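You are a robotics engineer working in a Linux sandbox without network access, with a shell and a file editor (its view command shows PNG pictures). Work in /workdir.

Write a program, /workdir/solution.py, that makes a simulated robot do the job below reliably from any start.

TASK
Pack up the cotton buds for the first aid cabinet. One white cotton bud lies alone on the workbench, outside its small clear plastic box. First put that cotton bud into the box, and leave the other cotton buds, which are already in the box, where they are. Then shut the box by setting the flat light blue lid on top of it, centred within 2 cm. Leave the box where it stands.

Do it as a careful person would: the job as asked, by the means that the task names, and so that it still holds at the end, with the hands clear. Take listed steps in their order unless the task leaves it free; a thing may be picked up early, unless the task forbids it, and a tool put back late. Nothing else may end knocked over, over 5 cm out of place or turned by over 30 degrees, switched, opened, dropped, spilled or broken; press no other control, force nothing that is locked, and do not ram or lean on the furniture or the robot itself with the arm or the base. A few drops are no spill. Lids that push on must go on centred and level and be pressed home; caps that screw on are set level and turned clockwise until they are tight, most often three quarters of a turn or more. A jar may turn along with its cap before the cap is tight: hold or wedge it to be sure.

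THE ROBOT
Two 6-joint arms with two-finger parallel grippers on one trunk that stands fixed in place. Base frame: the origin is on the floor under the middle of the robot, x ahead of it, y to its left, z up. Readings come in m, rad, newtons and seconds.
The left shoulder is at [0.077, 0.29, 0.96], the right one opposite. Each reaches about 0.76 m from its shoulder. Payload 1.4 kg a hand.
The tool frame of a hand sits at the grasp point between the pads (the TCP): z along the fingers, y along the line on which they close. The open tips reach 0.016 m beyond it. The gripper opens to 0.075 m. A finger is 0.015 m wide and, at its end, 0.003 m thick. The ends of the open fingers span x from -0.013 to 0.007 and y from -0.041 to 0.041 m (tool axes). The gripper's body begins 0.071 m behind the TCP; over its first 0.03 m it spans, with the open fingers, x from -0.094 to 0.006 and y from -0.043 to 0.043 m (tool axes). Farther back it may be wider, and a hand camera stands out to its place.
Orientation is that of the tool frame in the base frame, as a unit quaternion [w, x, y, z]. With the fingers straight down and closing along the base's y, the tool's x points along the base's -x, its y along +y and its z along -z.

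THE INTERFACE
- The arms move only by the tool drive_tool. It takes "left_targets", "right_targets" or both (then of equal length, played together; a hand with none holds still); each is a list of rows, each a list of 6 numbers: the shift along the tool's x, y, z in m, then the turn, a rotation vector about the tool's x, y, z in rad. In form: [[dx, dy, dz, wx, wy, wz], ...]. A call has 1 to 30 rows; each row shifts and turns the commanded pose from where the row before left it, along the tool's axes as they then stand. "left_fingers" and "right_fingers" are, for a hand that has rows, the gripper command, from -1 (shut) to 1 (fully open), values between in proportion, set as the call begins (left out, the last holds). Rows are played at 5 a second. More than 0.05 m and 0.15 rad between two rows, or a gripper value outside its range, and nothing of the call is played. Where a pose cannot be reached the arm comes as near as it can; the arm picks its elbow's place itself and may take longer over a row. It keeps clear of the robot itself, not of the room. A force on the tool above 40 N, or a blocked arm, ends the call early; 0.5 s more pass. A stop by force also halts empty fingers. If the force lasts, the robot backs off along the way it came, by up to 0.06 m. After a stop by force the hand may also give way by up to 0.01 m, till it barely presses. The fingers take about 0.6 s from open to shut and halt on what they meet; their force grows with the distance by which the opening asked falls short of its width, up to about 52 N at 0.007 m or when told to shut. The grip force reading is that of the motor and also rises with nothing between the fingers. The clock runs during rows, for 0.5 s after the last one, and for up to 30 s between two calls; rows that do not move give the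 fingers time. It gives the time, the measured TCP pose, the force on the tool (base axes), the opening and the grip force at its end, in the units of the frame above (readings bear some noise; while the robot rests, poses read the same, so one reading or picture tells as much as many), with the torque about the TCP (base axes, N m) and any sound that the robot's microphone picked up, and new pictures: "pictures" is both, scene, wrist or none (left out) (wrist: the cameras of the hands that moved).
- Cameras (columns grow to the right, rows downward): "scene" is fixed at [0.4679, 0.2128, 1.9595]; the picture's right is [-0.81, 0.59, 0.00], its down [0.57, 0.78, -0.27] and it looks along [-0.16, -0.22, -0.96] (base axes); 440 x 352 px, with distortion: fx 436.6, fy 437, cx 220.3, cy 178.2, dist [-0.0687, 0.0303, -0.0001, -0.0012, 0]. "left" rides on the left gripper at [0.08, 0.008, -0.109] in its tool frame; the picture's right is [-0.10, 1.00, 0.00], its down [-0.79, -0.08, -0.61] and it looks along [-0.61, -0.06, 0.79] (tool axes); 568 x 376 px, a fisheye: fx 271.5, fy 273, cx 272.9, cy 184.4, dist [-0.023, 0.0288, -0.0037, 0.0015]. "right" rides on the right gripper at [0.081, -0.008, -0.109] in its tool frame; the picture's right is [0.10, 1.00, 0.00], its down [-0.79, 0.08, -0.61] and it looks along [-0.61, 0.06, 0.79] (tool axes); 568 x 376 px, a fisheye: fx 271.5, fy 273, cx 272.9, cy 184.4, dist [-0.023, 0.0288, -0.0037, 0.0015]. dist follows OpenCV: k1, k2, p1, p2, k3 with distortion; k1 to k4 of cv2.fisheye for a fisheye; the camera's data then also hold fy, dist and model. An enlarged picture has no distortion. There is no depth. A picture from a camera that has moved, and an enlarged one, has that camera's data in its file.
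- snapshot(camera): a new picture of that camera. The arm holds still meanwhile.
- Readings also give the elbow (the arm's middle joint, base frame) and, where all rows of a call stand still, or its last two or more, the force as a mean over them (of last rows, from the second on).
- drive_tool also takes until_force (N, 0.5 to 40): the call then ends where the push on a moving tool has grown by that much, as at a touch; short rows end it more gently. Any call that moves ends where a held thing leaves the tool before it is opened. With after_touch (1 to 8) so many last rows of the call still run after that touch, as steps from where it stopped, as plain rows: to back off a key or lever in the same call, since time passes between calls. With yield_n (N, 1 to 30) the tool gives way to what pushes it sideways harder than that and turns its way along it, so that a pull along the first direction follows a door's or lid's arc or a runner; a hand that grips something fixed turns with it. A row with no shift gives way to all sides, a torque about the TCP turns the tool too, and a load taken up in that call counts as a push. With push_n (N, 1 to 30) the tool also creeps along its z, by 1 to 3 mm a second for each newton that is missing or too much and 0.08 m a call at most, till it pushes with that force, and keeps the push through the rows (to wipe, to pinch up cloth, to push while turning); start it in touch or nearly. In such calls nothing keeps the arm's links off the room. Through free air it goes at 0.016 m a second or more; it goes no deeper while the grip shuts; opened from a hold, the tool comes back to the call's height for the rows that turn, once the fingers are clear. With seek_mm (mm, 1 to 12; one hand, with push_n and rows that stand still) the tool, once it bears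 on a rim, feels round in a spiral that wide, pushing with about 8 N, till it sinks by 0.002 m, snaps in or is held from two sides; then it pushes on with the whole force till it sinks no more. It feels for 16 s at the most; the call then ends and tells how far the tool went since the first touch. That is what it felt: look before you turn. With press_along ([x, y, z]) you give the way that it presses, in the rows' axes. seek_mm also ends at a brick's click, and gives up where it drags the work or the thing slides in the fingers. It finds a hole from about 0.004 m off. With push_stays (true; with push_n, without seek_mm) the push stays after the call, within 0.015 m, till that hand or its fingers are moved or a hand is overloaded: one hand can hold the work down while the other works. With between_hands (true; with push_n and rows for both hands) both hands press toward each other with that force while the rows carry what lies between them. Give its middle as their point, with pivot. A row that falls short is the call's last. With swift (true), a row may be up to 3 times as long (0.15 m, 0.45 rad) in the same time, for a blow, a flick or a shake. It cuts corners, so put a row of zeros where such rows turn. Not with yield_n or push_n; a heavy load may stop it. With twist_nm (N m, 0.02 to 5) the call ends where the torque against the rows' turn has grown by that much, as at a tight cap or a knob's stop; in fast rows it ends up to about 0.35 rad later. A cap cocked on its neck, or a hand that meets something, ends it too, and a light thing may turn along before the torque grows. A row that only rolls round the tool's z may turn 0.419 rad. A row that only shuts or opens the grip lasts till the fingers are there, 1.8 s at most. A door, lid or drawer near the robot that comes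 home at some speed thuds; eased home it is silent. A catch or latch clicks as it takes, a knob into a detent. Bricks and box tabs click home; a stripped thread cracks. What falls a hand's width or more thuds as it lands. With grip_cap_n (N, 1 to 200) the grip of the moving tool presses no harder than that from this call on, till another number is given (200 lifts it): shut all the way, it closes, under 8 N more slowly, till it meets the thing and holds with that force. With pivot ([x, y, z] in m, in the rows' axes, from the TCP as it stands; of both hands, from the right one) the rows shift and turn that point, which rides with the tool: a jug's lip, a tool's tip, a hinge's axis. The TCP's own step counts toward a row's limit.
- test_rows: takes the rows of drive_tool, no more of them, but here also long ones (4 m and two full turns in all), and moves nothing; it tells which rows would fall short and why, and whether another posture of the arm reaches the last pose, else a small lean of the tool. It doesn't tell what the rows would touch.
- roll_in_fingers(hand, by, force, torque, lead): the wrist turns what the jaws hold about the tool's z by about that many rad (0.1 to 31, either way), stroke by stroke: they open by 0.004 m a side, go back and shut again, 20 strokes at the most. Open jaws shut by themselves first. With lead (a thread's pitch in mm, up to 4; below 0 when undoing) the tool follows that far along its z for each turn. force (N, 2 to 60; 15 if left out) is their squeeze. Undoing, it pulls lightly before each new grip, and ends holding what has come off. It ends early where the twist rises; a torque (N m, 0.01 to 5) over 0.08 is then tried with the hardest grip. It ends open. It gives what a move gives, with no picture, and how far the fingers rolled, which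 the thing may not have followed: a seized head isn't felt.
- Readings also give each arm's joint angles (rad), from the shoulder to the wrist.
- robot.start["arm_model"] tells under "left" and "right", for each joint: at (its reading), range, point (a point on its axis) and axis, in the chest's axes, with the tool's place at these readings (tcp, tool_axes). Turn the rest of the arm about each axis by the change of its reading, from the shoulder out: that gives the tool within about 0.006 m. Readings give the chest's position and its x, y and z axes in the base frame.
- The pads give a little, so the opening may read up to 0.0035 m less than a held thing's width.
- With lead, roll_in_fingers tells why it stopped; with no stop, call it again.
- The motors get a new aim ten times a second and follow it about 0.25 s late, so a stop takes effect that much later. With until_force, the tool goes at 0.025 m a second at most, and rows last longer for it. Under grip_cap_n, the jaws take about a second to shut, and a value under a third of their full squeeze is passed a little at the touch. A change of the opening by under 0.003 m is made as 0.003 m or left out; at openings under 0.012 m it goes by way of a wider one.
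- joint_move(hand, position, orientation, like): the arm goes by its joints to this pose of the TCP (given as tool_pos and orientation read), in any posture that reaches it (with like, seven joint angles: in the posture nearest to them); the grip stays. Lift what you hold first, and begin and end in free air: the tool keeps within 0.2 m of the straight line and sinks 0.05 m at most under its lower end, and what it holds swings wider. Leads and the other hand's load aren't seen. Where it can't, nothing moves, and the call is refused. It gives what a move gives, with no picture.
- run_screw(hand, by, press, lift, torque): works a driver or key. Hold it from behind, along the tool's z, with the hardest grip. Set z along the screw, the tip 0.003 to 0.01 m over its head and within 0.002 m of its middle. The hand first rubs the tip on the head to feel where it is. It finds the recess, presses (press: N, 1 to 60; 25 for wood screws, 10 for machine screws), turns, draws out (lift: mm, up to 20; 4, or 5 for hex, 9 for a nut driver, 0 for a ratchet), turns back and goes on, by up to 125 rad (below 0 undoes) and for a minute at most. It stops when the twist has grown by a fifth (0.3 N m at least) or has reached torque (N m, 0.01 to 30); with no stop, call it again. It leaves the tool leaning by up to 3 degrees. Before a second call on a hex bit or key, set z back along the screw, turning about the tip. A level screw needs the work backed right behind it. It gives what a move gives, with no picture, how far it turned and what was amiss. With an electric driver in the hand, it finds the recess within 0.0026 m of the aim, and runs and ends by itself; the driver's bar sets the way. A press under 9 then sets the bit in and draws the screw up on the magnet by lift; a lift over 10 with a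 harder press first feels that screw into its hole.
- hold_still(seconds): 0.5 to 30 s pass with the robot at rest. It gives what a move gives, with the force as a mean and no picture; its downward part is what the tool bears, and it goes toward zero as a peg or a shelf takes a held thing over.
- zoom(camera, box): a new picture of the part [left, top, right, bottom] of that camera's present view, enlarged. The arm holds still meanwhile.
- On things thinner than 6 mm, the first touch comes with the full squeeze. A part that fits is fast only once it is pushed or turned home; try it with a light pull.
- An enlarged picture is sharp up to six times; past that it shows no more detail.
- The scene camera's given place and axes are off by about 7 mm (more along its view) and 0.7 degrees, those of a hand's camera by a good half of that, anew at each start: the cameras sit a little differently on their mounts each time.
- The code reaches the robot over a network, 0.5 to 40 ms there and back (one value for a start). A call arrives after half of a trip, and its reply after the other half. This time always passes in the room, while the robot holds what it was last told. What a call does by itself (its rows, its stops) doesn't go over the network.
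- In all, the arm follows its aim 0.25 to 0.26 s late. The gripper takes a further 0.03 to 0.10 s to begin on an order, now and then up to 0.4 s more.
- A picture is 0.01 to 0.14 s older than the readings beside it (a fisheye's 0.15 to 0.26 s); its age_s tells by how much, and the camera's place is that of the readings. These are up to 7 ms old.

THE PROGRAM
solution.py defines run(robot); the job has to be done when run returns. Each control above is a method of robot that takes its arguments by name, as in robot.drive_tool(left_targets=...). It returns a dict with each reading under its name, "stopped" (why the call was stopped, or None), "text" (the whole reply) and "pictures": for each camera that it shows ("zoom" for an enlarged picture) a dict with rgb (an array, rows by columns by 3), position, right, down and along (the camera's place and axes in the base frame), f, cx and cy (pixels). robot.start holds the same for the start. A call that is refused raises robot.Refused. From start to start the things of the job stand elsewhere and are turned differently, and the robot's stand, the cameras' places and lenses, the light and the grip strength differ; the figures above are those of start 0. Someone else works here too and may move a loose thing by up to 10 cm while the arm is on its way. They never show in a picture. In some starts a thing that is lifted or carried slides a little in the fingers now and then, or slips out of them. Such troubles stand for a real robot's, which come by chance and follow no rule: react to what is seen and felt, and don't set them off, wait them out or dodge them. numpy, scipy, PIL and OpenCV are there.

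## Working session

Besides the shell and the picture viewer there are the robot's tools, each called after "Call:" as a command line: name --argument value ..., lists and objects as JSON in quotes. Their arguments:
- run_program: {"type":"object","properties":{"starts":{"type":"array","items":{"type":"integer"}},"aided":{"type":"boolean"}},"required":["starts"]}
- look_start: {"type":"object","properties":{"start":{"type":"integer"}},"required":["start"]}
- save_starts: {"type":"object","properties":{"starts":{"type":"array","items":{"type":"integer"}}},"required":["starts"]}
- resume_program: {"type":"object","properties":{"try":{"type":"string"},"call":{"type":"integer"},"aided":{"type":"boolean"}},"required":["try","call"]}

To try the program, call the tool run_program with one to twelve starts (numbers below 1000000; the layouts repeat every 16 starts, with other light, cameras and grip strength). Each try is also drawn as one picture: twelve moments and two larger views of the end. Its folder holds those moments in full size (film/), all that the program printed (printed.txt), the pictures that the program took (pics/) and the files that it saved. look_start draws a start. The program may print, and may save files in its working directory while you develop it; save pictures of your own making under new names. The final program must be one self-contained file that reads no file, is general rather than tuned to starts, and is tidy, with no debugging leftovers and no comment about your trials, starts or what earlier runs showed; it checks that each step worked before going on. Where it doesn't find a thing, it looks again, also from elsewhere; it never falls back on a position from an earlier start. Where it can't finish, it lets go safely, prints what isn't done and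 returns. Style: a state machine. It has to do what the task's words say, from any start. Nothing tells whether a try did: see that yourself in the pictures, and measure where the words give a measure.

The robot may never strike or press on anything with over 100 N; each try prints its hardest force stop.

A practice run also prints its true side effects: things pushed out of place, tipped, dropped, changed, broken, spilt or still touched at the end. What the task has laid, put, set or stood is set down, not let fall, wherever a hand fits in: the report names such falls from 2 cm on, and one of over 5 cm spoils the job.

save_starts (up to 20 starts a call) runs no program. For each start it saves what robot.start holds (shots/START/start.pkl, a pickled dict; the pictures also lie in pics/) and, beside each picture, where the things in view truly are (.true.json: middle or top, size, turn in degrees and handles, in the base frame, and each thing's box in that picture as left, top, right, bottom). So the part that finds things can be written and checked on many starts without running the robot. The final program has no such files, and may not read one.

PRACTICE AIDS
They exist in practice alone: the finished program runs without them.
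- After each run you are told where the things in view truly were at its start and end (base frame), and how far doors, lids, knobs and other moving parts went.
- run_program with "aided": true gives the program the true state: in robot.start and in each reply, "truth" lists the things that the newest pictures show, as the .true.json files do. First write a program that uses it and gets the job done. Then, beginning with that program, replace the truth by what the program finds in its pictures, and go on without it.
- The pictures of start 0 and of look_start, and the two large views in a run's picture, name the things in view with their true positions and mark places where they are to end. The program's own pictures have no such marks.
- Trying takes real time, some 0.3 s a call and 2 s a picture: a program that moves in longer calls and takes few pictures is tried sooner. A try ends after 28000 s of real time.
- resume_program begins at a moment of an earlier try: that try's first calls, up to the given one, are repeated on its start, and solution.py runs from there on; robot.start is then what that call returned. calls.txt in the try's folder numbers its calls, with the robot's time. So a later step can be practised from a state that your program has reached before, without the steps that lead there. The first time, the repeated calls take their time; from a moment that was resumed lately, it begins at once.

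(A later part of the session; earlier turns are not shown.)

```bash
cd /workdir; cat parts/20_map* parts/30_find*
```

```text
# ---------------------------------------------------------------- the map of the bench top

CELL = 0.001
MIDDLE, REACH = (0.47, 0.05), (0.31, 0.47)    # the part of the room in front of the robot that is mapped


def wood_coloured(rgb):
    red, yellow = np.moveaxis(chroma(blur(rgb, 1.0)) - WOOD_TINT, -1, 0)
    return (np.abs(red) < 0.13) & (red - 0.3 * yellow < 0.085) & (yellow > -0.33) & (yellow < 0.45) & (rgb[..., 1] > 40)


def grain(rgb, mask, fine, coarse):
    """The pattern of the wood between two scales, without shading and with strong marks tamed."""
    light = np.log(np.asarray(rgb, np.float32) @ np.float32([0.3, 0.6, 0.1]) + 8)
    weight = mask.astype(np.float32)

    def smooth(image, sigma):
        return blur(image * weight, sigma) / (blur(weight, sigma) + 1e-6)

    band = smooth(light, fine) - smooth(light, coarse)
    band -= smooth(band, coarse)
    return 0.02 * np.tanh(band / 0.02) * weight


class BenchMap:
    """The bench top from above, pieced together from the scene camera. Its frame is the job's frame."""

    def __init__(self, views, height):
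        self.height = height
        self.eye = views[0].pose[:3, 3]
        self.points = level_grid((*MIDDLE, height), REACH, CELL)
        total, weights = np.zeros(self.points.shape, np.float32), np.zeros(self.points.shape[:2], np.float32)
        for view in views:
            pixels = view.pixels(self.points)
            border = np.minimum(pixels, view.size - 1 - pixels).min(axis=-1)
            weight = np.clip((border - 1) / 20, 0, 1) * (view.focal[0] / 1000) ** 4
            total += sample(view.rgb, pixels) * weight[..., None]
            weights += weight
        self.rgb = total / (weights[..., None] + 1e-9)
        self.wood = wood_coloured(self.rgb)
        self.mask = cv2.erode(self.wood.astype(np.uint8), disc(2)) > 0
        self.grains = {scales: grain(self.rgb, self.mask, *scales) for scales in ((2.0, 7.0), (1.0, 4.0))}

    def pixels(self, points):
        """Where points show on the map, which so serves as a view."""
        rays = points - self.eye
        on_top = self.eye + rays * ((self.height - self.eye[2]) / rays[..., 2:])
        return ((on_top - self.points[0, 0]) / CELL)[..., 1::-1]

    def inside(self, pixels, margin):
        return np.all((pixels >= margin) & (pixels < np.array(self.wood.shape[::-1]) - margin), axis=-1)

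    def window(self, centre, reach):
        low = np.maximum(np.round((centre[:2] - reach - self.points[0, 0, :2]) / CELL).astype(int), 0)
        high = np.maximum(np.round((centre[:2] + reach - self.points[0, 0, :2]) / CELL).astype(int), low + 1)
        return slice(low[0], high[0]), slice(low[1], high[1])

    def seen_from(self, view, window, coarsest):
        """The view laid onto the map, and the cells where it shows wood sharply enough."""
        points = self.points[window]
        pixels = view.pixels(points)
        offset = points - view.pose[:3, 3]
        footprint = (offset ** 2).sum(axis=-1) / np.abs(offset[..., 2]) / view.focal[0]
        valid = view.inside(pixels) & (footprint < coarsest)
        rgb = sample(blur(view.rgb, 0.7), pixels)
        return rgb, cv2.erode((wood_coloured(rgb) & valid).astype(np.uint8), disc(2)) > 0

    def slide(self, points, camera):
        """How far points of the top seem to move, in x and y, per step of the camera's pose."""
        rays = points - camera[:3, 3]
        moves = np.concatenate([np.broadcast_to(np.eye(3), (len(rays), 3, 3)), np.cross(np.eye(3), rays[:, None])], axis=1)
        return moves[..., :2] - moves[..., 2:] * (rays[:, None, :2] / rays[:, None, 2:])

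    def refine(self, view, scales, rounds):
        """Moves view.pose till the grain matches. Returns the match, its area and the pose's covariance."""
        window = self.window(view.pose[:3, 3] + 0.1 * view.pose[:3, 2], 0.22)
        theirs = self.grains[scales][window]
        their_slope = np.stack(np.gradient(theirs), axis=-1) / CELL
        for _ in range(rounds):
            rgb, mask = self.seen_from(view, window, 0.003)
            mask &= self.mask[window]
            ours = grain(rgb, mask, *scales)
            mask = cv2.erode(mask.astype(np.uint8), disc(2)) > 0
            if mask.sum() < 2000:
                return 0.0, 0.0, np.eye(6)
            error = (ours * (theirs[mask].std() / ours[mask].std()) - theirs) * mask
            local = (blur(error ** 2, 5) / (blur(mask, 5) + 1e-6))[mask]
            weight = 1 / (local + np.median(local))
            slide = self.slide(self.points[window][mask], view.pose)
            our_slope = np.stack(np.gradient(ours), axis=-1) * (theirs[mask].std() / ours[mask].std() / CELL)
            a = np.einsum("nij,nj->ni", slide, their_slope[mask])
            b = np.einsum("nij,nj->ni", slide, our_slope[mask])
            both = (a + b) / 2
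            normal = (both * weight[:, None]).T @ both
            shared = (a * weight[:, None]).T @ b
            step = np.linalg.solve(0.3 * normal + 0.35 * (shared + shared.T), both.T @ (weight * error[mask]))
            largest = np.abs(slide.transpose(0, 2, 1) @ step).max()
            view.pose = nudged(view.pose, step * min(1, 0.004 / largest))
            if largest < 1e-4:
                break
        match = (weight * ours[mask] * theirs[mask]).sum() / np.sqrt((weight * ours[mask] ** 2).sum() * (weight * theirs[mask] ** 2).sum())
        return match, mask.sum() * CELL ** 2, 30 * np.linalg.inv(0.5 * (shared + shared.T))

    def guesses(self, view, tilt, swing, rise, shift):
        """The likeliest camera poses within so many steps of tilt, swing and rise and so far a shift."""
        window = self.window(view.pose[:3, 3] + 0.1 * view.pose[:3, 2], 0.2)
        rgb, mask = self.seen_from(view, window, 0.003)
        ours = np.tanh(grain(rgb, mask, 2.0, 7.0) / 0.006)[::2, ::2]
        theirs = np.tanh(self.grains[2.0, 7.0][window] / 0.006)[::2, ::2]
        pad = int(shift / (2 * CELL))
        theirs = np.pad(theirs, pad)
        corners = np.float32([[0.3, 0.3], [0.7, 0.3], [0.7, 0.7], [0.3, 0.7]]) * ours.shape
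        origin = self.points[window][0, 0]
        rays = (origin + np.c_[corners * 2 * CELL, np.zeros(4)] - view.pose[:3, 3])
        middle = np.array(np.nonzero(mask)).mean(axis=1) / 2 if mask.any() else corners.mean(axis=0)
        found = []
        for rx, ry, rz, dz in itertools.product(range(-tilt, tilt + 1), range(-tilt, tilt + 1), range(-swing, swing + 1), range(-rise, rise + 1)):
            camera = nudged(view.pose, np.array([0, 0, dz * 0.045 * -rays[0, 2], rx * 0.04, ry * 0.04, rz * 0.035]))
            turned = rays @ view.pose[:3, :3] @ camera[:3, :3].T
            landed = camera[:3, 3] + turned * (self.height - camera[2, 3]) / turned[:, 2:]
            landed = (landed - origin)[:, :2] / (2 * CELL)
            warp = cv2.getPerspectiveTransform(np.float32(corners[:, ::-1]), np.float32(landed[:, ::-1]))
            back = middle[::-1] - cv2.perspectiveTransform(middle[None, None, ::-1].copy(), warp)[0, 0]
            warp = np.array([[1, 0, back[0]], [0, 1, back[1]], [0, 0, 1]]) @ warp
            warped = cv2.warpPerspective(ours, warp, ours.shape[::-1])
            _, best, _, at = cv2.minMaxLoc(cv2.matchTemplate(theirs, warped, cv2.TM_CCORR))
            camera[:2, 3] += (np.array(at) - pad + back)[::-1] * 2 * CELL
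            found.append((best / (np.linalg.norm(warped) + 1e-9), camera))
        return [camera for _, camera in sorted(found, key=lambda item: -item[0])]

    def place(self, view):
        """Moves view.pose to where the view truly was taken. Tells whether that was found."""
        given = view.pose

        def settles(guess):
            view.pose = guess
            self.refine(view, (2.0, 7.0), 25)
            match = self.refine(view, (1.0, 4.0), 12)[0]
            step = difference(view.pose, given)
            self.last = (match, step)
            return match > 0.48 and np.linalg.norm(step[:3]) < 0.05 and np.linalg.norm(step[3:]) < 0.17

        if settles(given):
            return True
        for search in ((1, 1, 1, 0.02), (2, 3, 2, 0.04)):
            view.pose = given
            if any(settles(guess) for guess in self.guesses(view, *search)[:3]):
                return True
        view.pose = given
        return False
# ---------------------------------------------------------------- finding the lid

def lid_coloured(rgb):
    off = chroma(rgb) - LID_TINT
    return (off[..., 0] < 0.07) & (off[..., 0] > -0.2) & (np.abs(off[..., 1]) < 0.22) & (rgb[..., 1] > 55)


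def find_lid(view, height, tolerance):
    """The lid's top as a light blue rectangle of about the right size on that level, or None."""
    points = level_grid((*MIDDLE, height), REACH, 2 * CELL)
    mask = lid_coloured(sample(blur(view.rgb, 0.8), view.pixels(points))).astype(np.uint8)
    mask = cv2.morphologyEx(mask, cv2.MORPH_OPEN, disc(2))
    best, least = None, tolerance
    for outline in cv2.findContours(mask, cv2.RETR_EXTERNAL, cv2.CHAIN_APPROX_NONE)[0]:
        if len(outline) < 60:
            continue
        corners = cv2.boxPoints(cv2.minAreaRect(outline))[:, ::-1] * 2 * CELL + points[0, 0, :2]
        short, long = sorted(np.diff(corners[:3], axis=0), key=np.linalg.norm)
        sizes = np.array([np.linalg.norm(long), np.linalg.norm(short)])
        fill = cv2.contourArea(outline) * (2 * CELL) ** 2 / sizes.prod()
        misfit = max(np.abs(np.log((sizes + 2 * CELL) / LID[:2])).max(), 0.9 - fill)
        if misfit < least:
            best, least = flat_pose(*corners.mean(axis=0), height, np.arctan2(long[1], long[0])), misfit
    return best


LID_CORNERS = SQUARE * LID
LID_BLOCK = np.vstack([LID_CORNERS, LID_CORNERS - (0, 0, LID[2])])


def lid_outline(view, lid, reach):
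    """Pixels on the edges of the lid's top, sought so many pixels around where they are expected."""
    side = np.repeat(np.arange(4), 30)
    start, end = LID_CORNERS[side], LID_CORNERS[(side + 1) % 4]
    points = start + (end - start) * np.tile(np.linspace(0.04, 0.96, 30), 4)[:, None]
    pixels = view.pixels(apply(lid, points))
    along = unit(view.pixels(apply(lid, points + 0.01 * (end - start))) - pixels)
    outward = along[:, ::-1] * (1, -1)
    outward *= np.sign((outward * (pixels - view.pixels(apply(lid, 0.99 * points)))).sum(axis=1))[:, None]
    steps = np.arange(-reach - 4, reach + 4.01, 0.25)
    lines = pixels[:, None] + outward[:, None] * steps[:, None]
    rgb = np.mean([sample(view.rgb, lines + shift * along[:, None]) for shift in (-1.5, 0, 1.5)], axis=0)
    fall = -ndimage.gaussian_filter1d((rgb[..., 2] / 255) ** 1.5, 4, axis=1, order=1)
    fall[:, :16] = fall[:, -16:] = 0
    at = np.clip(fall.argmax(axis=1), 16, len(steps) - 17)
    rows = np.arange(len(at))
    within, beyond = rgb[rows, at - 14], rgb[rows, at + 14]
    good = lid_coloured(within) & (beyond[:, 2] < 0.8 * within[:, 2]) & view.inside(lines[rows, at], 5)
    good &= (at > 16) & (at < len(steps) - 17)
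    return lines[rows, at][good], side[good]


def fit_lid(views, lid, spread, reaches):
    """Fits the lid's pose to its edges, within the given spread (shift, turn) of the guess.

    Returns the pose and the share of each side that agrees with it."""
    guess, step, spread = lid, np.zeros(6), np.array(spread)

    def misses(step):
        corners = apply(nudged(guess, step * spread), LID_CORNERS)
        found = []
        for view, rays, side in outlines:
            normals = unit(np.cross(corners - view.pose[:3, 3], np.roll(corners, -1, axis=0) - view.pose[:3, 3]))
            found.append((rays * normals[side]).sum(axis=1) * view.focal[0])
        return np.concatenate(found)

    for reach in reaches:
        outlines = [(view, *lid_outline(view, lid, reach)) for view in views]
        outlines = [(view, view.rays(pixels), side) for view, pixels, side in outlines if len(side)]
        if not outlines:
            return guess, np.zeros(4)
        soft = reach / 8

        def costs(step):
            miss = misses(step) / soft
            return np.r_[np.sign(miss) * np.sqrt(np.log1p(miss ** 2)), step]

        step = optimize.least_squares(costs, step).x
        lid = nudged(guess, step * spread)
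    sides = np.concatenate([side for _, _, side in outlines])
    return lid, np.bincount(sides[np.abs(misses(step)) < 1.0], minlength=4) / 30 / len(views)


# ---------------------------------------------------------------- finding cotton buds

def whiteness(rgb):
    return np.log(np.asarray(rgb, np.float32).min(axis=-1) + 25)


def white_lines(rgb, origin):
    """Places and directions of thin white lines as long as a bud, in a picture from above; the plainest first."""
    white = blur(whiteness(rgb), 0.6)
    size = int(np.hypot(*white.shape)) + 2
    best, heading = np.zeros_like(white), np.zeros_like(white)
    for degrees in range(0, 180, 3):
        warp = cv2.getRotationMatrix2D((white.shape[1] / 2, white.shape[0] / 2), degrees, 1)
        warp[:, 2] += (size - np.array(white.shape[::-1])) / 2
        turned = cv2.warpAffine(white, warp, (size, size))
        ridge = np.clip(turned - np.maximum(np.roll(turned, 3, 0), np.roll(turned, -3, 0)), -0.1, 0.5)
        score = cv2.warpAffine(cv2.blur(ridge, (66, 1)), warp, white.shape[::-1], flags=cv2.INTER_LINEAR | cv2.WARP_INVERSE_MAP)
        heading[score > best] = np.radians(90 - degrees)
        best = np.maximum(best, score)
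    cells = np.argwhere((best > 0.12) & (best == cv2.dilate(best, disc(2))))
    lines = []
    for cell in sorted(cells, key=lambda cell: -best[tuple(cell)]):
        line = flat_pose(*(origin[:2] + cell * CELL), origin[2], heading[tuple(cell)])
        if not any(same_line(line, other) for other in lines):
            lines.append(line)
    return lines[:40]


def same_line(one, other):
    along, across, _ = np.abs(apply(np.linalg.inv(one), other[:3, 3]))
    return along < 0.6 * BUD[0] and across < 0.0025 + 0.05 * along


def bud_pattern():
    """Points over and around a bud, and how white each is."""
    x, y = np.meshgrid(np.arange(-0.042, 0.0421, 0.00025), np.arange(-0.0035, 0.00351, 0.00025), indexing="ij")
    head = ((np.abs(x) - 0.0302) / 0.0075) ** 2 + (y / (BUD[1] / 2)) ** 2 < 1
    shape = (head | (np.abs(y) < 0.0012)) & (np.abs(x) < BUD[0] / 2)
    return np.stack([x, y, 0 * x], axis=-1)[::2, ::2].reshape(-1, 3), blur(shape, 2.0)[::2, ::2].ravel()


BUD_POINTS, BUD_SHAPE = bud_pattern()
BUD_HALF = BUD_POINTS[BUD_POINTS[:, 0] < -0.01], BUD_SHAPE[BUD_POINTS[:, 0] < -0.01]    # what the fingers leave in view


def fit_white(view, frame, points, shape, along, across):
    """Slides and turns a frame in its plane till the white shape in it fits the picture.

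    Returns the frame and the match, which is 1 at best."""
    shown = view.inside(view.pixels(apply(frame, points)), 6)
    if shown.mean() < 0.7:
        return frame, 0.0
    points, shape = points[shown][None], shape[shown] - shape[shown].mean()
    white = whiteness(view.rgb)

    def moved(step):
        return frame @ flat_pose(step[0] * 0.001, step[1] * 0.001, 0, step[2] * 0.02)

    def mismatch(step):
        seen = sample(white, view.pixels(apply(moved(step), points)))[0]
        seen = np.clip(seen, *np.percentile(seen, (25, 85)))
        seen -= seen.mean()
        return -seen @ shape / (np.linalg.norm(seen) * np.linalg.norm(shape) + 1e-9)

    starts = itertools.product(np.arange(-along, along + 0.1, 2.0), np.arange(-across, across + 0.1, 1.0), [0.0])
    step = np.array(min(starts, key=mismatch))
    fit = optimize.minimize(mismatch, step, method="Nelder-Mead",
                            options=dict(initial_simplex=np.vstack([step, step + np.eye(3)]), xatol=0.03, fatol=1e-4))
    return moved(fit.x), -fit.fun


def fit_bud(view, bud, along=12, across=0):
    """The bud that lies within so many millimetres of the given one, and its match."""
    return fit_white(view, bud, BUD_POINTS, BUD_SHAPE, along, across)


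def find_buds(view, middle, reach):
    """The cotton buds that lie on the level of middle, within reach of it."""
    points = level_grid(middle, reach, CELL)
    buds = []
    for line in white_lines(sample(view.rgb, view.pixels(points)), points[0, 0]):
        bud, match = fit_bud(view, line)
        if match > 0.8 and not any(same_line(bud, other) for other in buds):
            buds.append(bud)
    return buds


# ---------------------------------------------------------------- finding the box

def box_around(buds, height):
    """The clear box, which shows by the row of buds that it holds, and how wide that row is. None without one."""
    best = []
    for bud in buds:
        others = [np.linalg.inv(bud) @ other for other in buds]
        row = [other for other in others
               if abs(other[1, 0]) < 0.1 and abs(other[0, 3]) < 0.01 and -0.001 < other[1, 3] < BOX[1] - BUD[1]]
        if len(row) > len(best):
            best, first = row, bud
    if len(best) < 3:
        return None, 0.0
    frame = first @ flat_pose(0, 0, 0, np.median([np.arctan(other[1, 0] / other[0, 0]) for other in best]))
    places = apply(np.linalg.inv(frame) @ first, [other[:3, 3] for other in best])
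    x, y, _ = apply(frame, [places[:, 0].mean(), (places[:, 1].min() + places[:, 1].max()) / 2, 0])
    return flat_pose(x, y, height, yaw_of(frame)), np.ptp(places[:, 1])


def in_box(bud, box):
    ends = apply(np.linalg.inv(box) @ bud, [[-BUD[0] / 2, 0, 0], [BUD[0] / 2, 0, 0]])
    return bool(np.all(np.abs(ends[:, :2]) < np.array(BOX[:2]) / 2))


def free_place(box, buds):
    """The pose of a bud in the widest gap on the floor of the box."""
    wall = BOX[1] / 2 - BOX_WALL + BUD[1] / 2
    taken = np.sort([-wall, wall] + [apply(np.linalg.inv(box), bud[:3, 3])[1] for bud in buds])
    widest = np.diff(taken).argmax()
    across = np.clip(taken[widest:widest + 2].mean(), -0.012, 0.012)
    return box @ pose(position=(0, across, BOX_FLOOR + BUD[2] / 2))


def follow_box(view, box, buds, cover=None):
    """Fits the box by the buds in it, leaving out what the outline of the cover hides. Returns it and the match."""
    points = np.concatenate([apply(np.linalg.inv(box) @ bud, BUD_POINTS[::3]) for bud in buds])
    shape = np.tile(BUD_SHAPE[::3], len(buds))
    if cover is not None:
        outline = cv2.convexHull(view.pixels(cover).astype(np.float32))
        clear = [cv2.pointPolygonTest(outline, pixel, True) < -4 for pixel in view.pixels(apply(box, points)).tolist()]
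        if np.mean(clear) < 0.15:
            return box, 0.0
        points, shape = points[clear], shape[clear]
    return fit_white(view, box, points, shape, 4, 4)
```

```bash
cd /workdir; cat parts/40_clutter* parts/45_survey* parts/50_arm*
```

```text
# ---------------------------------------------------------------- keeping clear of other things

VOXEL = 0.003
TALLEST = 0.12


class Clutter:
    """The room that other things may take up: whatever hides the wood from the scene camera."""

    def __init__(self, bench, box, lid):
        self.points = level_grid((*MIDDLE, bench.height), REACH, VOXEL)
        wood = cv2.morphologyEx(bench.wood.astype(np.uint8), cv2.MORPH_OPEN, disc(2))
        labels, _ = ndimage.label(wood)
        wood = (labels == np.bincount(labels.ravel(), wood.ravel()).argmax()).astype(np.uint8)
        top = cv2.fillConvexPoly(np.zeros_like(wood), cv2.convexHull(cv2.findNonZero(wood)), 1)
        box_block = None if box is None else apply(box, np.vstack([SQUARE * BOX, SQUARE * BOX + (0, 0, BOX[2])]))
        for block in (box_block, None if lid is None else apply(lid, LID_BLOCK)):
            if block is not None:
                cv2.fillConvexPoly(wood, cv2.convexHull(np.int32(np.round(bench.pixels(block)))), 1)
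        hidden = cv2.morphologyEx(1 - wood, cv2.MORPH_OPEN, disc(4))
        self.top = sample(cv2.erode(top, disc(8)), bench.pixels(self.points)) > 0
        solid = [self.top]
        for level in np.arange(0, TALLEST, VOXEL):
            solid.append(solid[-1] & (sample(hidden, bench.pixels(self.points + (0, 0, level))) > 0))
        solid = np.stack(solid[1:] + 10 * [np.zeros_like(self.top)], axis=-1)
        if box is not None:
            within = np.all(np.abs(apply(np.linalg.inv(box), self.points)[..., :2]) < np.array(BOX[:2]) / 2, axis=-1)
            solid[within, :int(BOX[2] / VOXEL) + 1] = True
        self.gaps = ndimage.distance_transform_edt(~solid) * VOXEL

    def cells(self, points):
        return np.moveaxis((points - self.points[0, 0]) / VOXEL, -1, 0)

    def risk(self, poses, body):
        """How closely a body comes to things in these poses. Nearness low down counts most, being surest."""
        cells = self.cells(np.array([apply(place, body) for place in poses]))
        gaps = ndimage.map_coordinates(self.gaps, cells, order=1, cval=1.0, mode="nearest")
        return (np.exp(-gaps / 0.005 - np.maximum(cells[2], 0) * VOXEL / 0.06)).sum(axis=1).mean()

    def overhang(self, poses, body):
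        """The share of a body that is not above the bench top in these poses."""
        cells = self.cells(np.array([apply(place, body) for place in poses]))
        return 1 - ndimage.map_coordinates(self.top.astype(float), cells[:2], order=0).mean()


def hand_body(opening):
    """Points on the fingers, the gripper and its camera, in the frame of the tips."""
    points = []
    for back in (0, 0.008, 0.016, 0.025, 0.035, 0.045, 0.057, 0.07):
        outer = opening / 2 + np.interp(back, (0, 0.02, 0.07), (0.003, 0.006, 0.028))
        xs = np.linspace(-0.011 - 1.3 * back, 0.115 * back, 3 + int(back / 0.012))
        points += itertools.product(xs, (-outer, outer), [-back])
    points += itertools.product(np.linspace(-0.1, 0, 5), np.linspace(-0.06, 0.06, 5), [-0.085])
    points += itertools.product((0.055, 0.095), (-0.03, 0, 0.03), (-0.14, -0.11))
    return np.array(points)
# ---------------------------------------------------------------- what is where

class Survey:
    """The bench and the things of the job, as the scene camera shows them with the arms out of the way."""

    def __init__(self, robot, height):
        self.robot = robot
        self.wide = View(robot.snapshot(camera="scene")["pictures"]["scene"])
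        self.height, self.lid, self.box, self.buds, self.row = height, None, None, [], 0.0
        self.bench = None
        self.seek_lid(self.wide, self.close_up)
        if self.height is not None:
            self.map_bench()

    def close_up(self, view, points, margin):
        picture = self.robot.zoom(camera="scene", box=frame_around(view, points, margin))["pictures"]["zoom"]
        return View(picture, view.gains)

    def map_bench(self):
        points = level_grid((*MIDDLE, self.height), REACH, 0.01)
        pixels = self.wide.pixels(points)
        wood = points[ndimage.binary_opening(wood_coloured(sample(self.wide.rgb, pixels)), iterations=2)]
        views = [self.wide]
        for middle in level_grid((*MIDDLE, self.height), (0.09, 0.27), 0.18).reshape(-1, 3):
            tile = wood[np.abs(wood - middle).max(axis=1) < 0.11]
            if len(tile) > 40:
                views.append(self.close_up(self.wide, tile, 4))
        self.bench = BenchMap(views, self.height)
        self.seek_buds(self.bench, MIDDLE, REACH, lambda _, points, margin: self.close_up(self.wide, points, margin))

    def seek_lid(self, view, close_up):
        """Finds the lid. As it lies flat at first, its size then tells the height of the bench top."""
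        known = self.height is not None
        lid = find_lid(view, self.height + 2 * LID[2] if known else 0.8, 0.25)
        if lid is None:
            return
        close = close_up(view, apply(lid, LID_BLOCK), 12)
        lid, sides = fit_lid([close], lid, (0.02, 0.02, 0.05, 1e-5, 1e-5, 0.1), (20, 6, 3))
        if known and (abs(lid[2, 3] - self.height - LID[2]) > 0.003 or np.sort(sides)[1] < 0.6):
            lid, sides = fit_lid([close], lid, (0.01, 0.01, 0.01, 0.1, 0.1, 0.1), (20, 10, 6, 3))
        if np.sort(sides)[1] > 0.3:
            self.lid = lid
            self.height = self.height if known else lid[2, 3] - LID[2]

    def seek_buds(self, view, middle, reach, close_up):
        self.add_buds(find_buds(view, (*middle, self.height + BUD[2] / 2), reach))
        if self.box is not None and view.inside(view.pixels(self.box[:3, 3]), 10):
            close = close_up(view, apply(self.box, SQUARE * BOX * 1.4), 6)
            self.add_buds(find_buds(close, self.box[:3, 3] + (0, 0, BOX_FLOOR + BUD[2] / 2), 0.07), self.box)

    def add_buds(self, buds, near=None):
        self.buds = buds + [old for old in self.buds if not any(same_line(old, new) for new in buds)]
        self.box, self.row = box_around(self.buds, self.height)

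    @property
    def box_is_plain(self):
        """Whether the row of buds is seen from wall to wall, so that it tells just where the box is."""
        return self.row > BOX[1] - 0.017

    @property
    def boxed(self):
        return [bud for bud in self.buds if self.box is not None and in_box(bud, self.box)]

    @property
    def loose(self):
        return [bud for bud in self.buds if self.box is None or not in_box(bud, self.box)]
# ---------------------------------------------------------------- the arms

TIPS = pose(position=(0.007, 0, 0.0145))    # the lowest corner of leaning fingers, in the tool frame
TIPS_WIDER = 0.00325                        # how much farther apart the tips' middles are than the pads
FULL_OPENING = 0.075
FRICTION = np.array([5, 10, 9, 9, 5, 4]) * 1e-3    # how far each joint trails its command (rad)


class Trouble(Exception):
    """A step did not go as it should."""


def tips_reading(reply, side):
    w, x, y, z = reply[side + "_orientation"]
    return pose(Rotation.from_quat([x, y, z, w]).as_matrix(), reply[side + "_tool_pos"]) @ TIPS


def straight(start, goal, shift, swing):
    """Poses from start to goal in equal steps no longer than the given ones."""
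    step = difference(goal, start)
    count = int(max(np.linalg.norm(step[:3]) / shift, np.linalg.norm(step[3:]) / swing)) + 1
    return [nudged(start, step * (index + 1) / count) for index in range(count)]


class Chain:
    """The kinematics of an arm, from its joint angles to its finger tips."""

    def __init__(self, start, side):
        model = start["arm_model"][side]
        limits = np.array(model["range"])
        moving = limits[:, 1] > limits[:, 0]
        chest = pose(np.transpose(start["chest axes"]), start["chest position"])
        self.limits = limits[moving]
        self.home = np.array(model["at"])[moving]
        self.points = apply(chest, model["point"])[moving]
        self.axes = unit(np.array(model["axis"])[moving] @ chest[:3, :3].T)
        self.tips = tips_reading(start, side)

    def forward(self, angles):
        """The pose of the tips and its Jacobian."""
        frame, axes, points = np.eye(4), [], []
        for rotation, axis, point in zip(turn(self.axes * (angles - self.home)[:, None]), self.axes, self.points):
            axes.append(frame[:3, :3] @ axis)
            points.append(apply(frame, point))
            frame = frame @ pose(rotation, point - rotation @ point)
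        tips = frame @ self.tips
        return tips, np.hstack([np.cross(axes, tips[:3, 3] - np.array(points)), axes]).T

    def inverse(self, goal, angles=None):
        """Joint angles for a pose of the tips, or None if it is out of reach."""
        angles = self.home if angles is None else angles
        for _ in range(30):
            tips, jacobian = self.forward(angles)
            error = difference(goal, tips)
            if np.abs(error).max() < 1e-5:
                return angles
            step = np.linalg.solve(jacobian.T @ jacobian + 1e-6 * np.eye(6), jacobian.T @ error)
            angles = np.clip(angles + step * min(1, 0.4 / np.abs(step).max()), *self.limits.T)
        return None

    def slack(self, poses):
        """How far the joints stay from their limits along these poses (rad); 0 if one is out of reach."""
        angles, least = None, np.inf
        for goal in poses:
            angles = self.inverse(goal, angles)
            if angles is None:
                return 0.0
            room = np.minimum(angles - self.limits[:, 0], self.limits[:, 1] - angles)
            room[2] = min(room[2], (self.limits[2, 1] - angles[2]) / 2)
            least = min(least, room.min())
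        return least


def finger_tips(view, hand, opening):
    """Where the tips of the open fingers lie in the camera's frame, judged by their outline, or None."""
    grey = view.rgb.mean(axis=-1)
    corners = []
    for side in (-1, 1):
        left, top = (view.pixels(apply(hand, [-0.003, side * (opening + TIPS_WIDER) / 2, 0])) - (40, 50)).astype(int)
        patch = grey[max(top, 0):top + 100, max(left, 0):left + 80]
        if patch.shape != (100, 80):
            return None
        patch = cv2.resize(patch, None, fx=4, fy=4, interpolation=cv2.INTER_CUBIC)
        labels, _ = ndimage.label(patch < np.percentile(patch, (3, 70)).mean())
        finger = labels == np.bincount(labels[-1], labels[-1] > 0).argmax()
        row = finger.any(axis=1).argmax()
        if not 8 < row < 340 or not 12 < finger[row + 30].sum() < 100:
            return None
        corners.append([left + (np.flatnonzero(finger[row + 30]).mean() + 0.5) / 4 - 0.5, top + row / 4 - 0.5])
    rays = view.rays(corners) @ hand[:3, :3]
    rays /= rays[:, 2:]
    middle = view.pose[:3, 3] + hand[:3, :3] @ rays.mean(axis=0) * (opening + TIPS_WIDER) / (rays[1, 1] - rays[0, 1])
    if abs(rays[1, 0] - rays[0, 0]) > 0.025 or np.linalg.norm(middle - hand[:3, 3]) > 0.015:
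        return None
    return np.linalg.inv(view.pose) @ pose(hand[:3, :3], middle)


class Arm:
    """One arm with its camera. All poses are those of the finger tips."""

    def __init__(self, robot, side):
        self.robot, self.side = robot, side
        self.chain = Chain(robot.start, side)
        self.read(robot.start)
        self.command = self.reading
        self.offset = np.zeros(6)    # from the reading to the pose on the map
        self.mount = None            # the tips in the camera's frame
        self.leads = np.array([-FRICTION, FRICTION])

    def read(self, reply):
        self.reading = tips_reading(reply, self.side)
        self.opening = reply[self.side + "_grip_width"]
        self.angles = list(reply[self.side + "_joint angles"])

    @property
    def pose(self):
        return nudged(self.reading, self.offset)

    def aim(self, goal):
        """What the arm must read to be at that pose on the map."""
        return nudged(goal, -self.offset)

    def play(self, commands, opening=None, **options):
        rows = []
        for command in commands:
            step = TIPS @ np.linalg.inv(self.command) @ command @ np.linalg.inv(TIPS)
            rows.append([*step[:3, 3].tolist(), *turn_vector(step[:3, :3]).tolist()])
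            self.command = command
        if opening is not None:
            options[self.side + "_fingers"] = float(np.clip(2 * opening / FULL_OPENING - 1, -1, 1))
        for first in range(0, len(rows), 30):
            reply = self.robot.drive_tool(**{self.side + "_targets": rows[first:first + 30]}, **options)
            self.read(reply)
            if reply["stopped"] or "out of reach" in reply["text"]:
                self.command = self.reading
                raise Trouble(f"the {self.side} arm stopped short: {reply['stopped'] or 'out of reach'}")

    def move(self, *goals, pace=0.025, **options):
        commands = [self.command]
        for goal in goals:
            commands += straight(commands[-1], self.aim(goal), pace, min(5 * pace, 0.12))
        self.play(commands[1:] + commands[-1:], **options)

    def rest_at(self, goal):
        """Names a pose outright, in free air, so that the command is known exactly again."""
        tool = self.aim(goal) @ np.linalg.inv(TIPS)
        x, y, z, w = Rotation.from_matrix(tool[:3, :3]).as_quat().tolist()
        self.read(self.robot.joint_move(hand=self.side, position=tool[:3, 3].tolist(), orientation=[w, x, y, z], like=self.angles))
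        self.command = self.aim(goal)

    def grip(self, opening, **options):
        self.play([self.command] * 7, opening, **options)

    def glide(self, goal, free=True):
        """A short straight move in which each joint's command leads by what its friction holds it back.

        In free air, what is still missing at the end improves the leads."""
        way = [self.chain.inverse(self.reading)]
        for step in straight(self.reading, self.aim(goal), 0.006, 0.03):
            way.append(None if way[-1] is None else self.chain.inverse(step, way[-1]))
        if way[-1] is None:
            raise Trouble(f"the {self.side} arm cannot reach its goal")
        travel = way[-1] - way[0]
        moving, which = np.abs(travel) > 0.001, ((travel > 0).astype(int), np.arange(6))
        commands = [self.chain.forward(angles + self.leads[which] * moving)[0] for angles in way[1:] + 2 * way[-1:]]
        self.play(straight(self.command, commands[0], 0.03, 0.1) + commands[1:] + [self.aim(goal)])
        reached = self.chain.inverse(self.reading, way[-1])
        if free and reached is not None:
            self.leads[which] += 0.5 * np.clip(way[-1] - reached, -FRICTION, FRICTION) * moving

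    def settle(self, goal, sideways, upwards, tries=5):
        """Glides to the goal till the tips are within so much of it."""
        for _ in range(tries):
            error = difference(goal, self.pose)
            if np.hypot(*error[:2]) < sideways and abs(error[2]) < upwards and np.linalg.norm(error[3:]) < 0.012:
                return
            self.glide(goal)

    def picture(self):
        """The hand camera's view, placed by the readings and the known offset."""
        self.play([self.command], pictures="none")
        view = View(self.robot.snapshot(camera=self.side)["pictures"][self.side])
        self.nominal = np.linalg.inv(view.pose) @ self.reading
        view.pose = self.pose @ np.linalg.inv(self.nominal if self.mount is None else self.mount)
        return view

    def close_up(self, view, points, margin=6):
        """An enlarged picture of these points, from where the view was taken."""
        picture = self.robot.zoom(camera=self.side, box=frame_around(view, points, margin))["pictures"]["zoom"]
        close = View(picture, view.gains)
        close.pose = view.pose @ self.nominal @ np.linalg.inv(self.reading) @ close.pose
        return close

    def find_tips(self):
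        """With the fingers open over a light ground, learns where they are for the camera."""
        view = self.picture()
        hand = view.pose @ self.nominal
        tips = apply(hand, [[0, -0.055, 0], [0, 0.055, 0]])
        close = self.close_up(view, tips)
        found = finger_tips(close, hand, self.opening)
        if found is not None:
            self.mount = np.linalg.inv(view.pose) @ close.pose @ found
        return found is not None

    def look(self, bench, sure=True):
        """A view placed on the map by the grain of the wood, which also corrects the arm's offset."""
        view = self.picture()
        if bench.place(view):
            self.offset = difference(view.pose @ (self.nominal if self.mount is None else self.mount), self.reading)
        elif sure:
            raise Trouble(f"the {self.side} hand cannot tell where it is")
        return view
```

```bash
cd /workdir; cat parts/60_plan* parts/70_job*
```

```text
# ---------------------------------------------------------------- choosing grips and ways

CARRY = 0.04    # how high above the bench top things are carried
TOUCH = 0.0013  # how high the tips are above the bench top when the pads touch it
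HALF_TURN = flat_pose(0, 0, 0, np.pi)


def stood_off(hand, back=0.025, up=0.08):
    """The hand above and behind that pose, from where its camera sees what it is to grip."""
    return pose(hand[:3, :3], hand[:3, 3] + unit(hand[:3, 0] * (1, 1, 0)) * back + (0, 0, up))


def choose_grip(arms, clutter, thing, goal, depth, slides, opening):
    """The arm, the grip in the thing's frame and the turn of thing and goal that best suit reach and room."""
    body, table = hand_body(opening), clutter.points[0, 0, 2]
    options = []
    for start, end, lean, slide in itertools.product((thing, thing @ HALF_TURN), (goal, goal @ HALF_TURN), range(10, 55, 5), slides):
        grip = pose(hand_rotation(0, np.radians(lean)), (slide, 0, -depth))
        pick, place = start @ grip, end @ grip
        leans = np.degrees(np.arcsin([-pick[2, 0], -place[2, 0]]))
        if leans.max() < 37:
            risk = sum(clutter.risk([hand, raised(hand, 0.02), stood_off(hand)], body) for hand in (pick, place))
            options.append((risk + 12 * abs(slide) + 0.02 * abs(lean - 25), start, end, grip))
    best, least = None, np.inf
    for (cost, start, end, grip), arm in itertools.product(sorted(options, key=lambda option: option[0]), arms):
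        if cost >= least:
            break
        pick, place = start @ grip, end @ grip
        above = [pose(hand[:3, :3], (*hand[:2, 3], table + CARRY + 0.01)) for hand in (pick, place)]
        poses = [stood_off(pick), pick] + straight(*above, 0.08, 0.5) + [place, stood_off(place)]
        slack = arm.chain.slack([arm.aim(hand) for hand in poses])
        cost += 6 * max(0, 0.75 - slack) + 0.3 * (arm.mount is None)
        if slack > 0.2 and cost < least:
            best, least = (arm, start, end, grip), cost
    if best is None:
        raise Trouble("neither arm reaches both the thing and its place")
    return best


def choose_way(arm, clutter, goal, load=None):
    """Poses that lead the arm to the goal clear of other things, and keep a load low and over the bench."""
    body = hand_body(arm.opening) if load is None else np.vstack([hand_body(arm.opening), load])
    whole = difference(goal, arm.pose)
    aside = (-0.1, -0.05, 0, 0.05, 0.1)
    options = []
    for x, y, z, share in itertools.product(aside, aside, (0, 0.05), (0, 0.5, 1)):
        via = nudged(arm.pose, np.r_[whole[:3] / 2 + (x, y, z), whole[3:] * share])
        poses = straight(arm.pose, via, 0.02, 0.2) + straight(via, goal, 0.02, 0.2)
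        length = np.linalg.norm(np.diff([arm.pose[:3, 3], via[:3, 3], goal[:3, 3]], axis=0), axis=1).sum()
        cost = length + 0.02 * abs(share - 0.5) + 0.04 * len(poses) * clutter.risk(poses, body)
        if load is not None:
            cost += 6 * z + clutter.overhang(poses, load)
        options.append((cost, via, poses))
    for _, via, poses in sorted(options, key=lambda option: option[0]):
        if arm.chain.slack([arm.aim(hand) for hand in poses[::2] + [goal]]) > 0.12:
            return via, goal
    raise Trouble(f"the {arm.side} arm finds no way")


def hooked(seat, corner, outside, depth, rise):
    """The lid tipped towards one corner, whose skirt is so far outside its seat and so deep below the box's rim.

    The corners next to that one are higher by rise."""
    low = np.array([*corner, -2]) * LID / 2
    tip = turn([-corner[1] * rise / LID[1], corner[0] * rise / LID[0], 0])
    return seat @ pose(tip, low + (*(outside * np.array(corner)), LID_SKIRT - depth)) @ pose(position=-low)
# ---------------------------------------------------------------- the job

PARK = {"left": (0.27, 0.47, 1.0), "right": (0.27, -0.47, 1.0)}
LOOKOUTS = ((0.42, -0.08), (0.42, 0.14), (0.56, 0.03), (0.42, 0.34), (0.56, 0.24), (0.42, -0.28))
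SEATED = BOX[2] + LID[2] - LID_SKIRT    # how high the top of the shut lid is
MOST_TROUBLES = 12


class Job:
    """A state machine: each state is a method that returns the next one."""

    def __init__(self, robot):
        self.robot = robot
        self.arms = [Arm(robot, side) for side in PARK]
        self.parked = set()
        self.seen = self.clutter = None
        self.box = None           # where the box was last seen
        self.bud_count = None     # how many buds there are in all
        self.bud_in = False
        self.shut_at = None       # where the lid was seen seated
        self.arm = None           # the arm at work
        self.origin = None        # where it took what it holds
        self.width = 0.0          # how wide that thing is
        self.held = None          # that thing, in the frame of the tips
        self.goal = None
        self.seatings = 0

    def run(self):
        state, troubles = self.survey, 0
        while state is not None:
            try:
                state = state()
            except (Trouble, self.robot.Refused) as trouble:
                print("Trouble:", trouble)
                troubles += 1
                state = self.recover if troubles < MOST_TROUBLES else self.give_up if troubles == MOST_TROUBLES else self.report

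    # ---- states

    def survey(self):
        self.park()
        self.seen = Survey(self.robot, self.seen and self.seen.height)
        if self.missing():
            return self.look_around
        return self.decide

    def look_around(self):
        """Looks for what the scene camera does not show with a hand camera, from one place after another."""
        seen = self.seen
        hints = [thing[:2, 3] for thing in (seen.box, self.box) if thing is not None]
        for spot in hints[:1] + list(LOOKOUTS):
            arm = self.look_at(spot)
            if arm is None:
                continue
            view = arm.picture() if seen.bench is None else arm.look(seen.bench, sure=False)
            if seen.lid is None:
                seen.seek_lid(view, arm.close_up)
            if seen.height is not None and seen.bench is None:
                return self.survey
            if seen.bench is not None:
                seen.seek_buds(view, spot, 0.16, arm.close_up)
            if not self.missing():
                break
        return self.decide

    def decide(self):
        seen = self.seen
        if seen.lid is None:
            raise Trouble("the lid is not to be seen")
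        if not self.covered():
            if seen.box is None:
                raise Trouble("the box is not to be seen")
            self.box = seen.box
        self.clutter = Clutter(seen.bench, self.box, seen.lid)
        if self.covered():
            stayed = self.shut_at is not None and np.linalg.norm((seen.lid - self.shut_at)[:2, 3]) < 0.005
            return self.report if stayed else self.pick_lid
        self.shut_at = None
        if seen.loose:
            self.bud_in, self.bud_count = False, len(seen.buds)
            return self.pick_bud
        if self.bud_count is None or not (self.bud_in or len(seen.boxed) >= self.bud_count):
            raise Trouble("the lone cotton bud is not to be seen")
        self.bud_in = True
        return self.pick_lid

    def pick_bud(self):
        seen = self.seen
        bud = min(seen.loose, key=lambda bud: np.linalg.norm(bud[:2, 3] - self.box[:2, 3]))
        place = raised(free_place(self.box, seen.boxed), 0.006)
        arm, bud, self.goal, grip = choose_grip(self.arms, self.clutter, bud, place, BUD[2] / 2 - TOUCH, (0,), 0.024)
        bud = self.bud_near(self.approach(arm, bud @ grip), bud)
        arm.move(raised(bud @ grip, 0.025), pace=0.015, opening=0.024)
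        bud = self.bud_near(arm.look(seen.bench), bud)
        arm.settle(raised(bud @ grip, 0.012), 0.002, 0.003)
        for push in (0.003, 0.005, 0.007):
            arm.glide(raised(bud @ grip, -push), free=False)
            view = arm.look(seen.bench)
            if arm.pose[2, 3] < (bud @ grip)[2, 3] + 0.0005:
                break
        bud, match = fit_white(view, bud, *BUD_HALF, 4, 2)
        if match < 0.7 or abs(apply(np.linalg.inv(arm.pose), bud[:3, 3])[1]) > 0.008:
            raise Trouble("the cotton bud is not between the fingers")
        self.origin, self.width = raised(arm.pose, 0.003), 0.0
        along = apply(np.linalg.inv(bud), arm.pose[:3, 3])[0]
        arm.grip(0, grip_cap_n=20)
        self.held = np.linalg.inv(pose(position=(along, 0, 0)) @ grip)
        arm.glide(self.at_height(arm.pose, CARRY))
        self.check_bud(arm.look(seen.bench))
        return self.lay_bud

    def lay_bud(self):
        arm, seen = self.arm, self.seen
        load = apply(self.held, np.linspace((-BUD[0] / 2, 0, 0), (BUD[0] / 2, 0, 0), 12))
        arm.move(*choose_way(arm, self.clutter, self.at_height(self.goal @ np.linalg.inv(self.held), CARRY), load), pace=0.02)
        self.follow_box(arm.look(seen.bench))
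        place = self.goal @ np.linalg.inv(self.held)
        arm.settle(self.at_height(place, BOX[2] + 0.006), 0.001, 0.003)
        arm.look(seen.bench)
        arm.settle(place, 0.001, 0.0015)
        view = arm.look(seen.bench)
        self.check_bud(view)
        if not in_box(arm.pose @ self.held, self.box) or arm.pose[2, 3] > place[2, 3] + 0.004:
            raise Trouble("the cotton bud does not go down into the box")
        arm.grip(0.015)
        self.origin = None
        self.bud_in = True
        return self.survey

    def pick_lid(self):
        seen = self.seen
        seat = raised(self.box, SEATED)
        slides = np.arange(-0.032, 0.033, 0.008)
        arm, lid, self.goal, grip = choose_grip(self.arms, self.clutter, seen.lid, seat, LID[2] - 0.002, slides, FULL_OPENING)
        lid = self.lid_near(self.approach(arm, lid @ grip), lid, 0.01, (20, 8, 4, 3))
        if self.is_seated(lid):
            self.shut_at = lid
            return self.survey
        arm.move(raised(lid @ grip, 0.025), pace=0.015)
        lid = self.lid_near(arm.look(seen.bench), lid, 0.005, (8, 4, 3))
        arm.settle(raised(lid @ grip, 0.012), 0.0015, 0.003)
        for _ in range(3):
            arm.glide(raised(lid @ grip, -0.001), free=False)
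            if arm.pose[2, 3] < (lid @ grip)[2, 3] + 0.001:
                break
        self.origin, self.width = arm.pose, LID[1]
        arm.grip(0, grip_cap_n=25)
        self.held = np.linalg.inv(arm.pose) @ lid
        self.held[1, 3] = 0
        self.check_lid(arm.look(seen.bench))
        arm.glide(self.at_height(arm.pose, CARRY))
        self.check_lid(arm.look(seen.bench))
        return self.carry_lid

    def carry_lid(self):
        arm = self.arm
        load = apply(self.held, level_grid((0, 0, -LID[2]), np.array(LID[:2]) / 2, 0.01).reshape(-1, 3))
        arm.move(*choose_way(arm, self.clutter, self.at_height(self.goal @ np.linalg.inv(self.held), CARRY), load), pace=0.02)
        return self.set_lid

    def set_lid(self):
        """Hooks the skirt of one corner over the box, draws it snug and lowers the rest of the lid."""
        arm, bench = self.arm, self.seen.bench
        view = arm.look(bench)
        self.check_lid(view)
        self.follow_box(view, apply(arm.pose @ self.held, LID_BLOCK))
        play = 0.0013 + 0.0006 * min(self.seatings, 3)
        self.seatings += 1

        def hand(corner, outside, depth, rise):
            return hooked(self.goal, corner, outside, depth, rise) @ np.linalg.inv(self.held)

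        corner = max(((-1, -1), (-1, 1)), key=lambda corner: arm.chain.slack([arm.aim(hand(corner, 0, -0.004, 0.008))]))
        for _ in range(2):
            arm.settle(hand(corner, play, -0.004, 0.008), 0.0008, 0.002)
            self.check_lid(arm.look(bench))
        for outside, depth, rise in ((play, 0.0035, 0.008), (-play, 0.0045, 0.008), (-play, 0.0055, 0)):
            arm.glide(hand(corner, outside, depth, rise), free=False)
            self.check_lid(arm.look(bench))
        lid = arm.pose @ self.held
        if lid[2, 3] > self.goal[2, 3] + 0.003 and self.seatings % 3:
            arm.glide(self.at_height(hand(corner, 0, 0, 0), CARRY))
            return self.set_lid
        arm.grip(FULL_OPENING)
        self.origin = None
        arm.move(raised(arm.pose, 0.03), pace=0.01)
        lid = self.lid_near(arm.look(bench), lid, 0.005, (12, 6, 3))
        if not self.is_seated(lid):
            raise Trouble("the lid does not sit right on the box")
        self.shut_at = lid
        return self.survey

    def recover(self):
        self.put_back()
        return self.survey

    def give_up(self):
        self.put_back()
        self.park()
        return self.report

    def report(self):
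        if not self.bud_in:
            print("Not done: the lone cotton bud is not in the box.")
        if self.shut_at is None:
            print("Not done: the lid does not shut the box.")
        if self.bud_in and self.shut_at is not None:
            print("Done: the cotton bud is in the box and the lid is on.")

    # ---- what the states share

    def covered(self):
        """Whether the lid lies on the box."""
        lid = self.seen.lid
        return (self.box is not None and lid is not None and lid[2, 3] > self.seen.height + BOX[2] - 0.004
                and np.linalg.norm(lid[:2, 3] - self.box[:2, 3]) < 0.04)

    def missing(self):
        seen = self.seen
        if seen.lid is None or self.covered():
            return seen.lid is None
        return not seen.box_is_plain or not (seen.loose or len(seen.boxed) == self.bud_count)

    def is_seated(self, lid):
        return abs(lid[2, 3] - self.seen.height - SEATED) < 0.0015 and tilt_of(lid) < 0.03

    def at_height(self, hand, height):
        return raised(hand, self.seen.height + height - hand[2, 3])

    def park(self, but=None):
        for arm in self.arms:
            if arm is but or arm.side in self.parked:
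                continue
            goal = nudged(pose(hand_rotation(0, 0.3), PARK[arm.side]), arm.offset)
            if self.clutter is not None and arm.pose[2, 3] < self.seen.height + TALLEST:
                self.withdraw(arm)
                arm.move(*choose_way(arm, self.clutter, goal), pace=0.04)
            else:
                arm.move(goal, pace=0.04)
            arm.rest_at(goal)
            self.parked.add(arm.side)

    def withdraw(self, arm):
        clear = self.at_height(arm.pose, max(arm.pose[2, 3] - self.seen.height, CARRY + 0.01))
        for back in (0.025, 0.05, 0.08):
            away = self.at_height(stood_off(clear, back), max(clear[2, 3] - self.seen.height, 0.09))
            if arm.chain.slack([arm.aim(away)]) > 0.15:
                break
        arm.move(clear, away, pace=0.015)

    def put_back(self):
        """Sets down what the arm may hold where it took it."""
        origin, self.origin = self.origin, None
        if origin is None:
            return
        arm = self.arm
        if abs(arm.opening - self.width) < 0.01:
            arm.move(self.at_height(arm.pose, CARRY), pace=0.01)
            arm.move(*choose_way(arm, self.clutter, self.at_height(origin, CARRY)), pace=0.02)
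            arm.look(self.seen.bench, sure=False)
            arm.glide(origin, free=False)
        arm.grip(arm.opening + 0.016)

    def look_at(self, spot):
        """Brings a hand camera over that spot, high above all things. Returns its arm, or None if none reaches."""
        height = 0.8 if self.seen.height is None else self.seen.height
        for arm, lean in itertools.product(sorted(self.arms, key=lambda arm: -spot[1] * PARK[arm.side][1]), (20, 30)):
            way = unit(np.subtract(spot, arm.chain.points[0, :2]))
            hand = pose(hand_rotation(np.arctan2(way[1], way[0]), np.radians(lean)), (*(spot - 0.06 * way), height + TALLEST + 0.02))
            if arm.chain.slack(straight(arm.reading, arm.aim(hand), 0.05, 0.3)) > 0.2:
                self.park(but=arm)
                self.parked.discard(arm.side)
                arm.move(hand, pace=0.04, opening=FULL_OPENING)
                return arm
        return None

    def approach(self, arm, pick):
        """Brings the open hand to where it sees the thing, and returns that view."""
        self.park(but=arm)
        self.parked.discard(arm.side)
        self.arm = arm
        arm.move(*choose_way(arm, self.clutter, stood_off(pick)), pace=0.04, opening=FULL_OPENING)
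        for lower in (0.01, 0.02, 0.03):
            if arm.mount is not None or arm.find_tips():
                break
            arm.look(self.seen.bench)
            arm.move(raised(stood_off(pick), -lower))
        return arm.look(self.seen.bench)

    def bud_near(self, view, bud):
        bud, match = fit_bud(view, bud, 8, 4)
        if match < 0.75:
            raise Trouble("the cotton bud is no longer where it was")
        return bud

    def lid_near(self, view, lid, spread, reaches):
        lid, sides = fit_lid([view], lid, (spread,) * 3 + (10 * spread,) * 3, reaches)
        if np.sort(sides)[1] < 0.3 or sides.mean() < 0.45:
            raise Trouble("the lid is not where it should be")
        return lid

    def check_bud(self, view):
        bud, match = fit_white(view, self.arm.pose @ self.held, *BUD_HALF, 10, 1)
        if match < 0.6:
            raise Trouble("the cotton bud is not in the fingers as it should be")
        self.held = np.linalg.inv(self.arm.pose) @ bud

    def check_lid(self, view):
        if abs(self.arm.opening - LID[1]) > 0.005:
            raise Trouble("the lid is not in the fingers")
        self.held = np.linalg.inv(self.arm.pose) @ self.lid_near(view, self.arm.pose @ self.held, 0.005, (16, 6, 3))

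    def follow_box(self, view, cover=None):
        """Makes sure that the box is still there, and keeps the goal with it."""
        box, match = follow_box(view, self.box, self.seen.boxed, cover)
        if match < 0.6:
            raise Trouble("the box is no longer where it was")
        shift = box @ np.linalg.inv(self.box)
        self.seen.buds = [shift @ bud for bud in self.seen.boxed]
        self.seen.box = self.box = box
        self.goal = shift @ self.goal


def run(robot):
    Job(robot).run()
```

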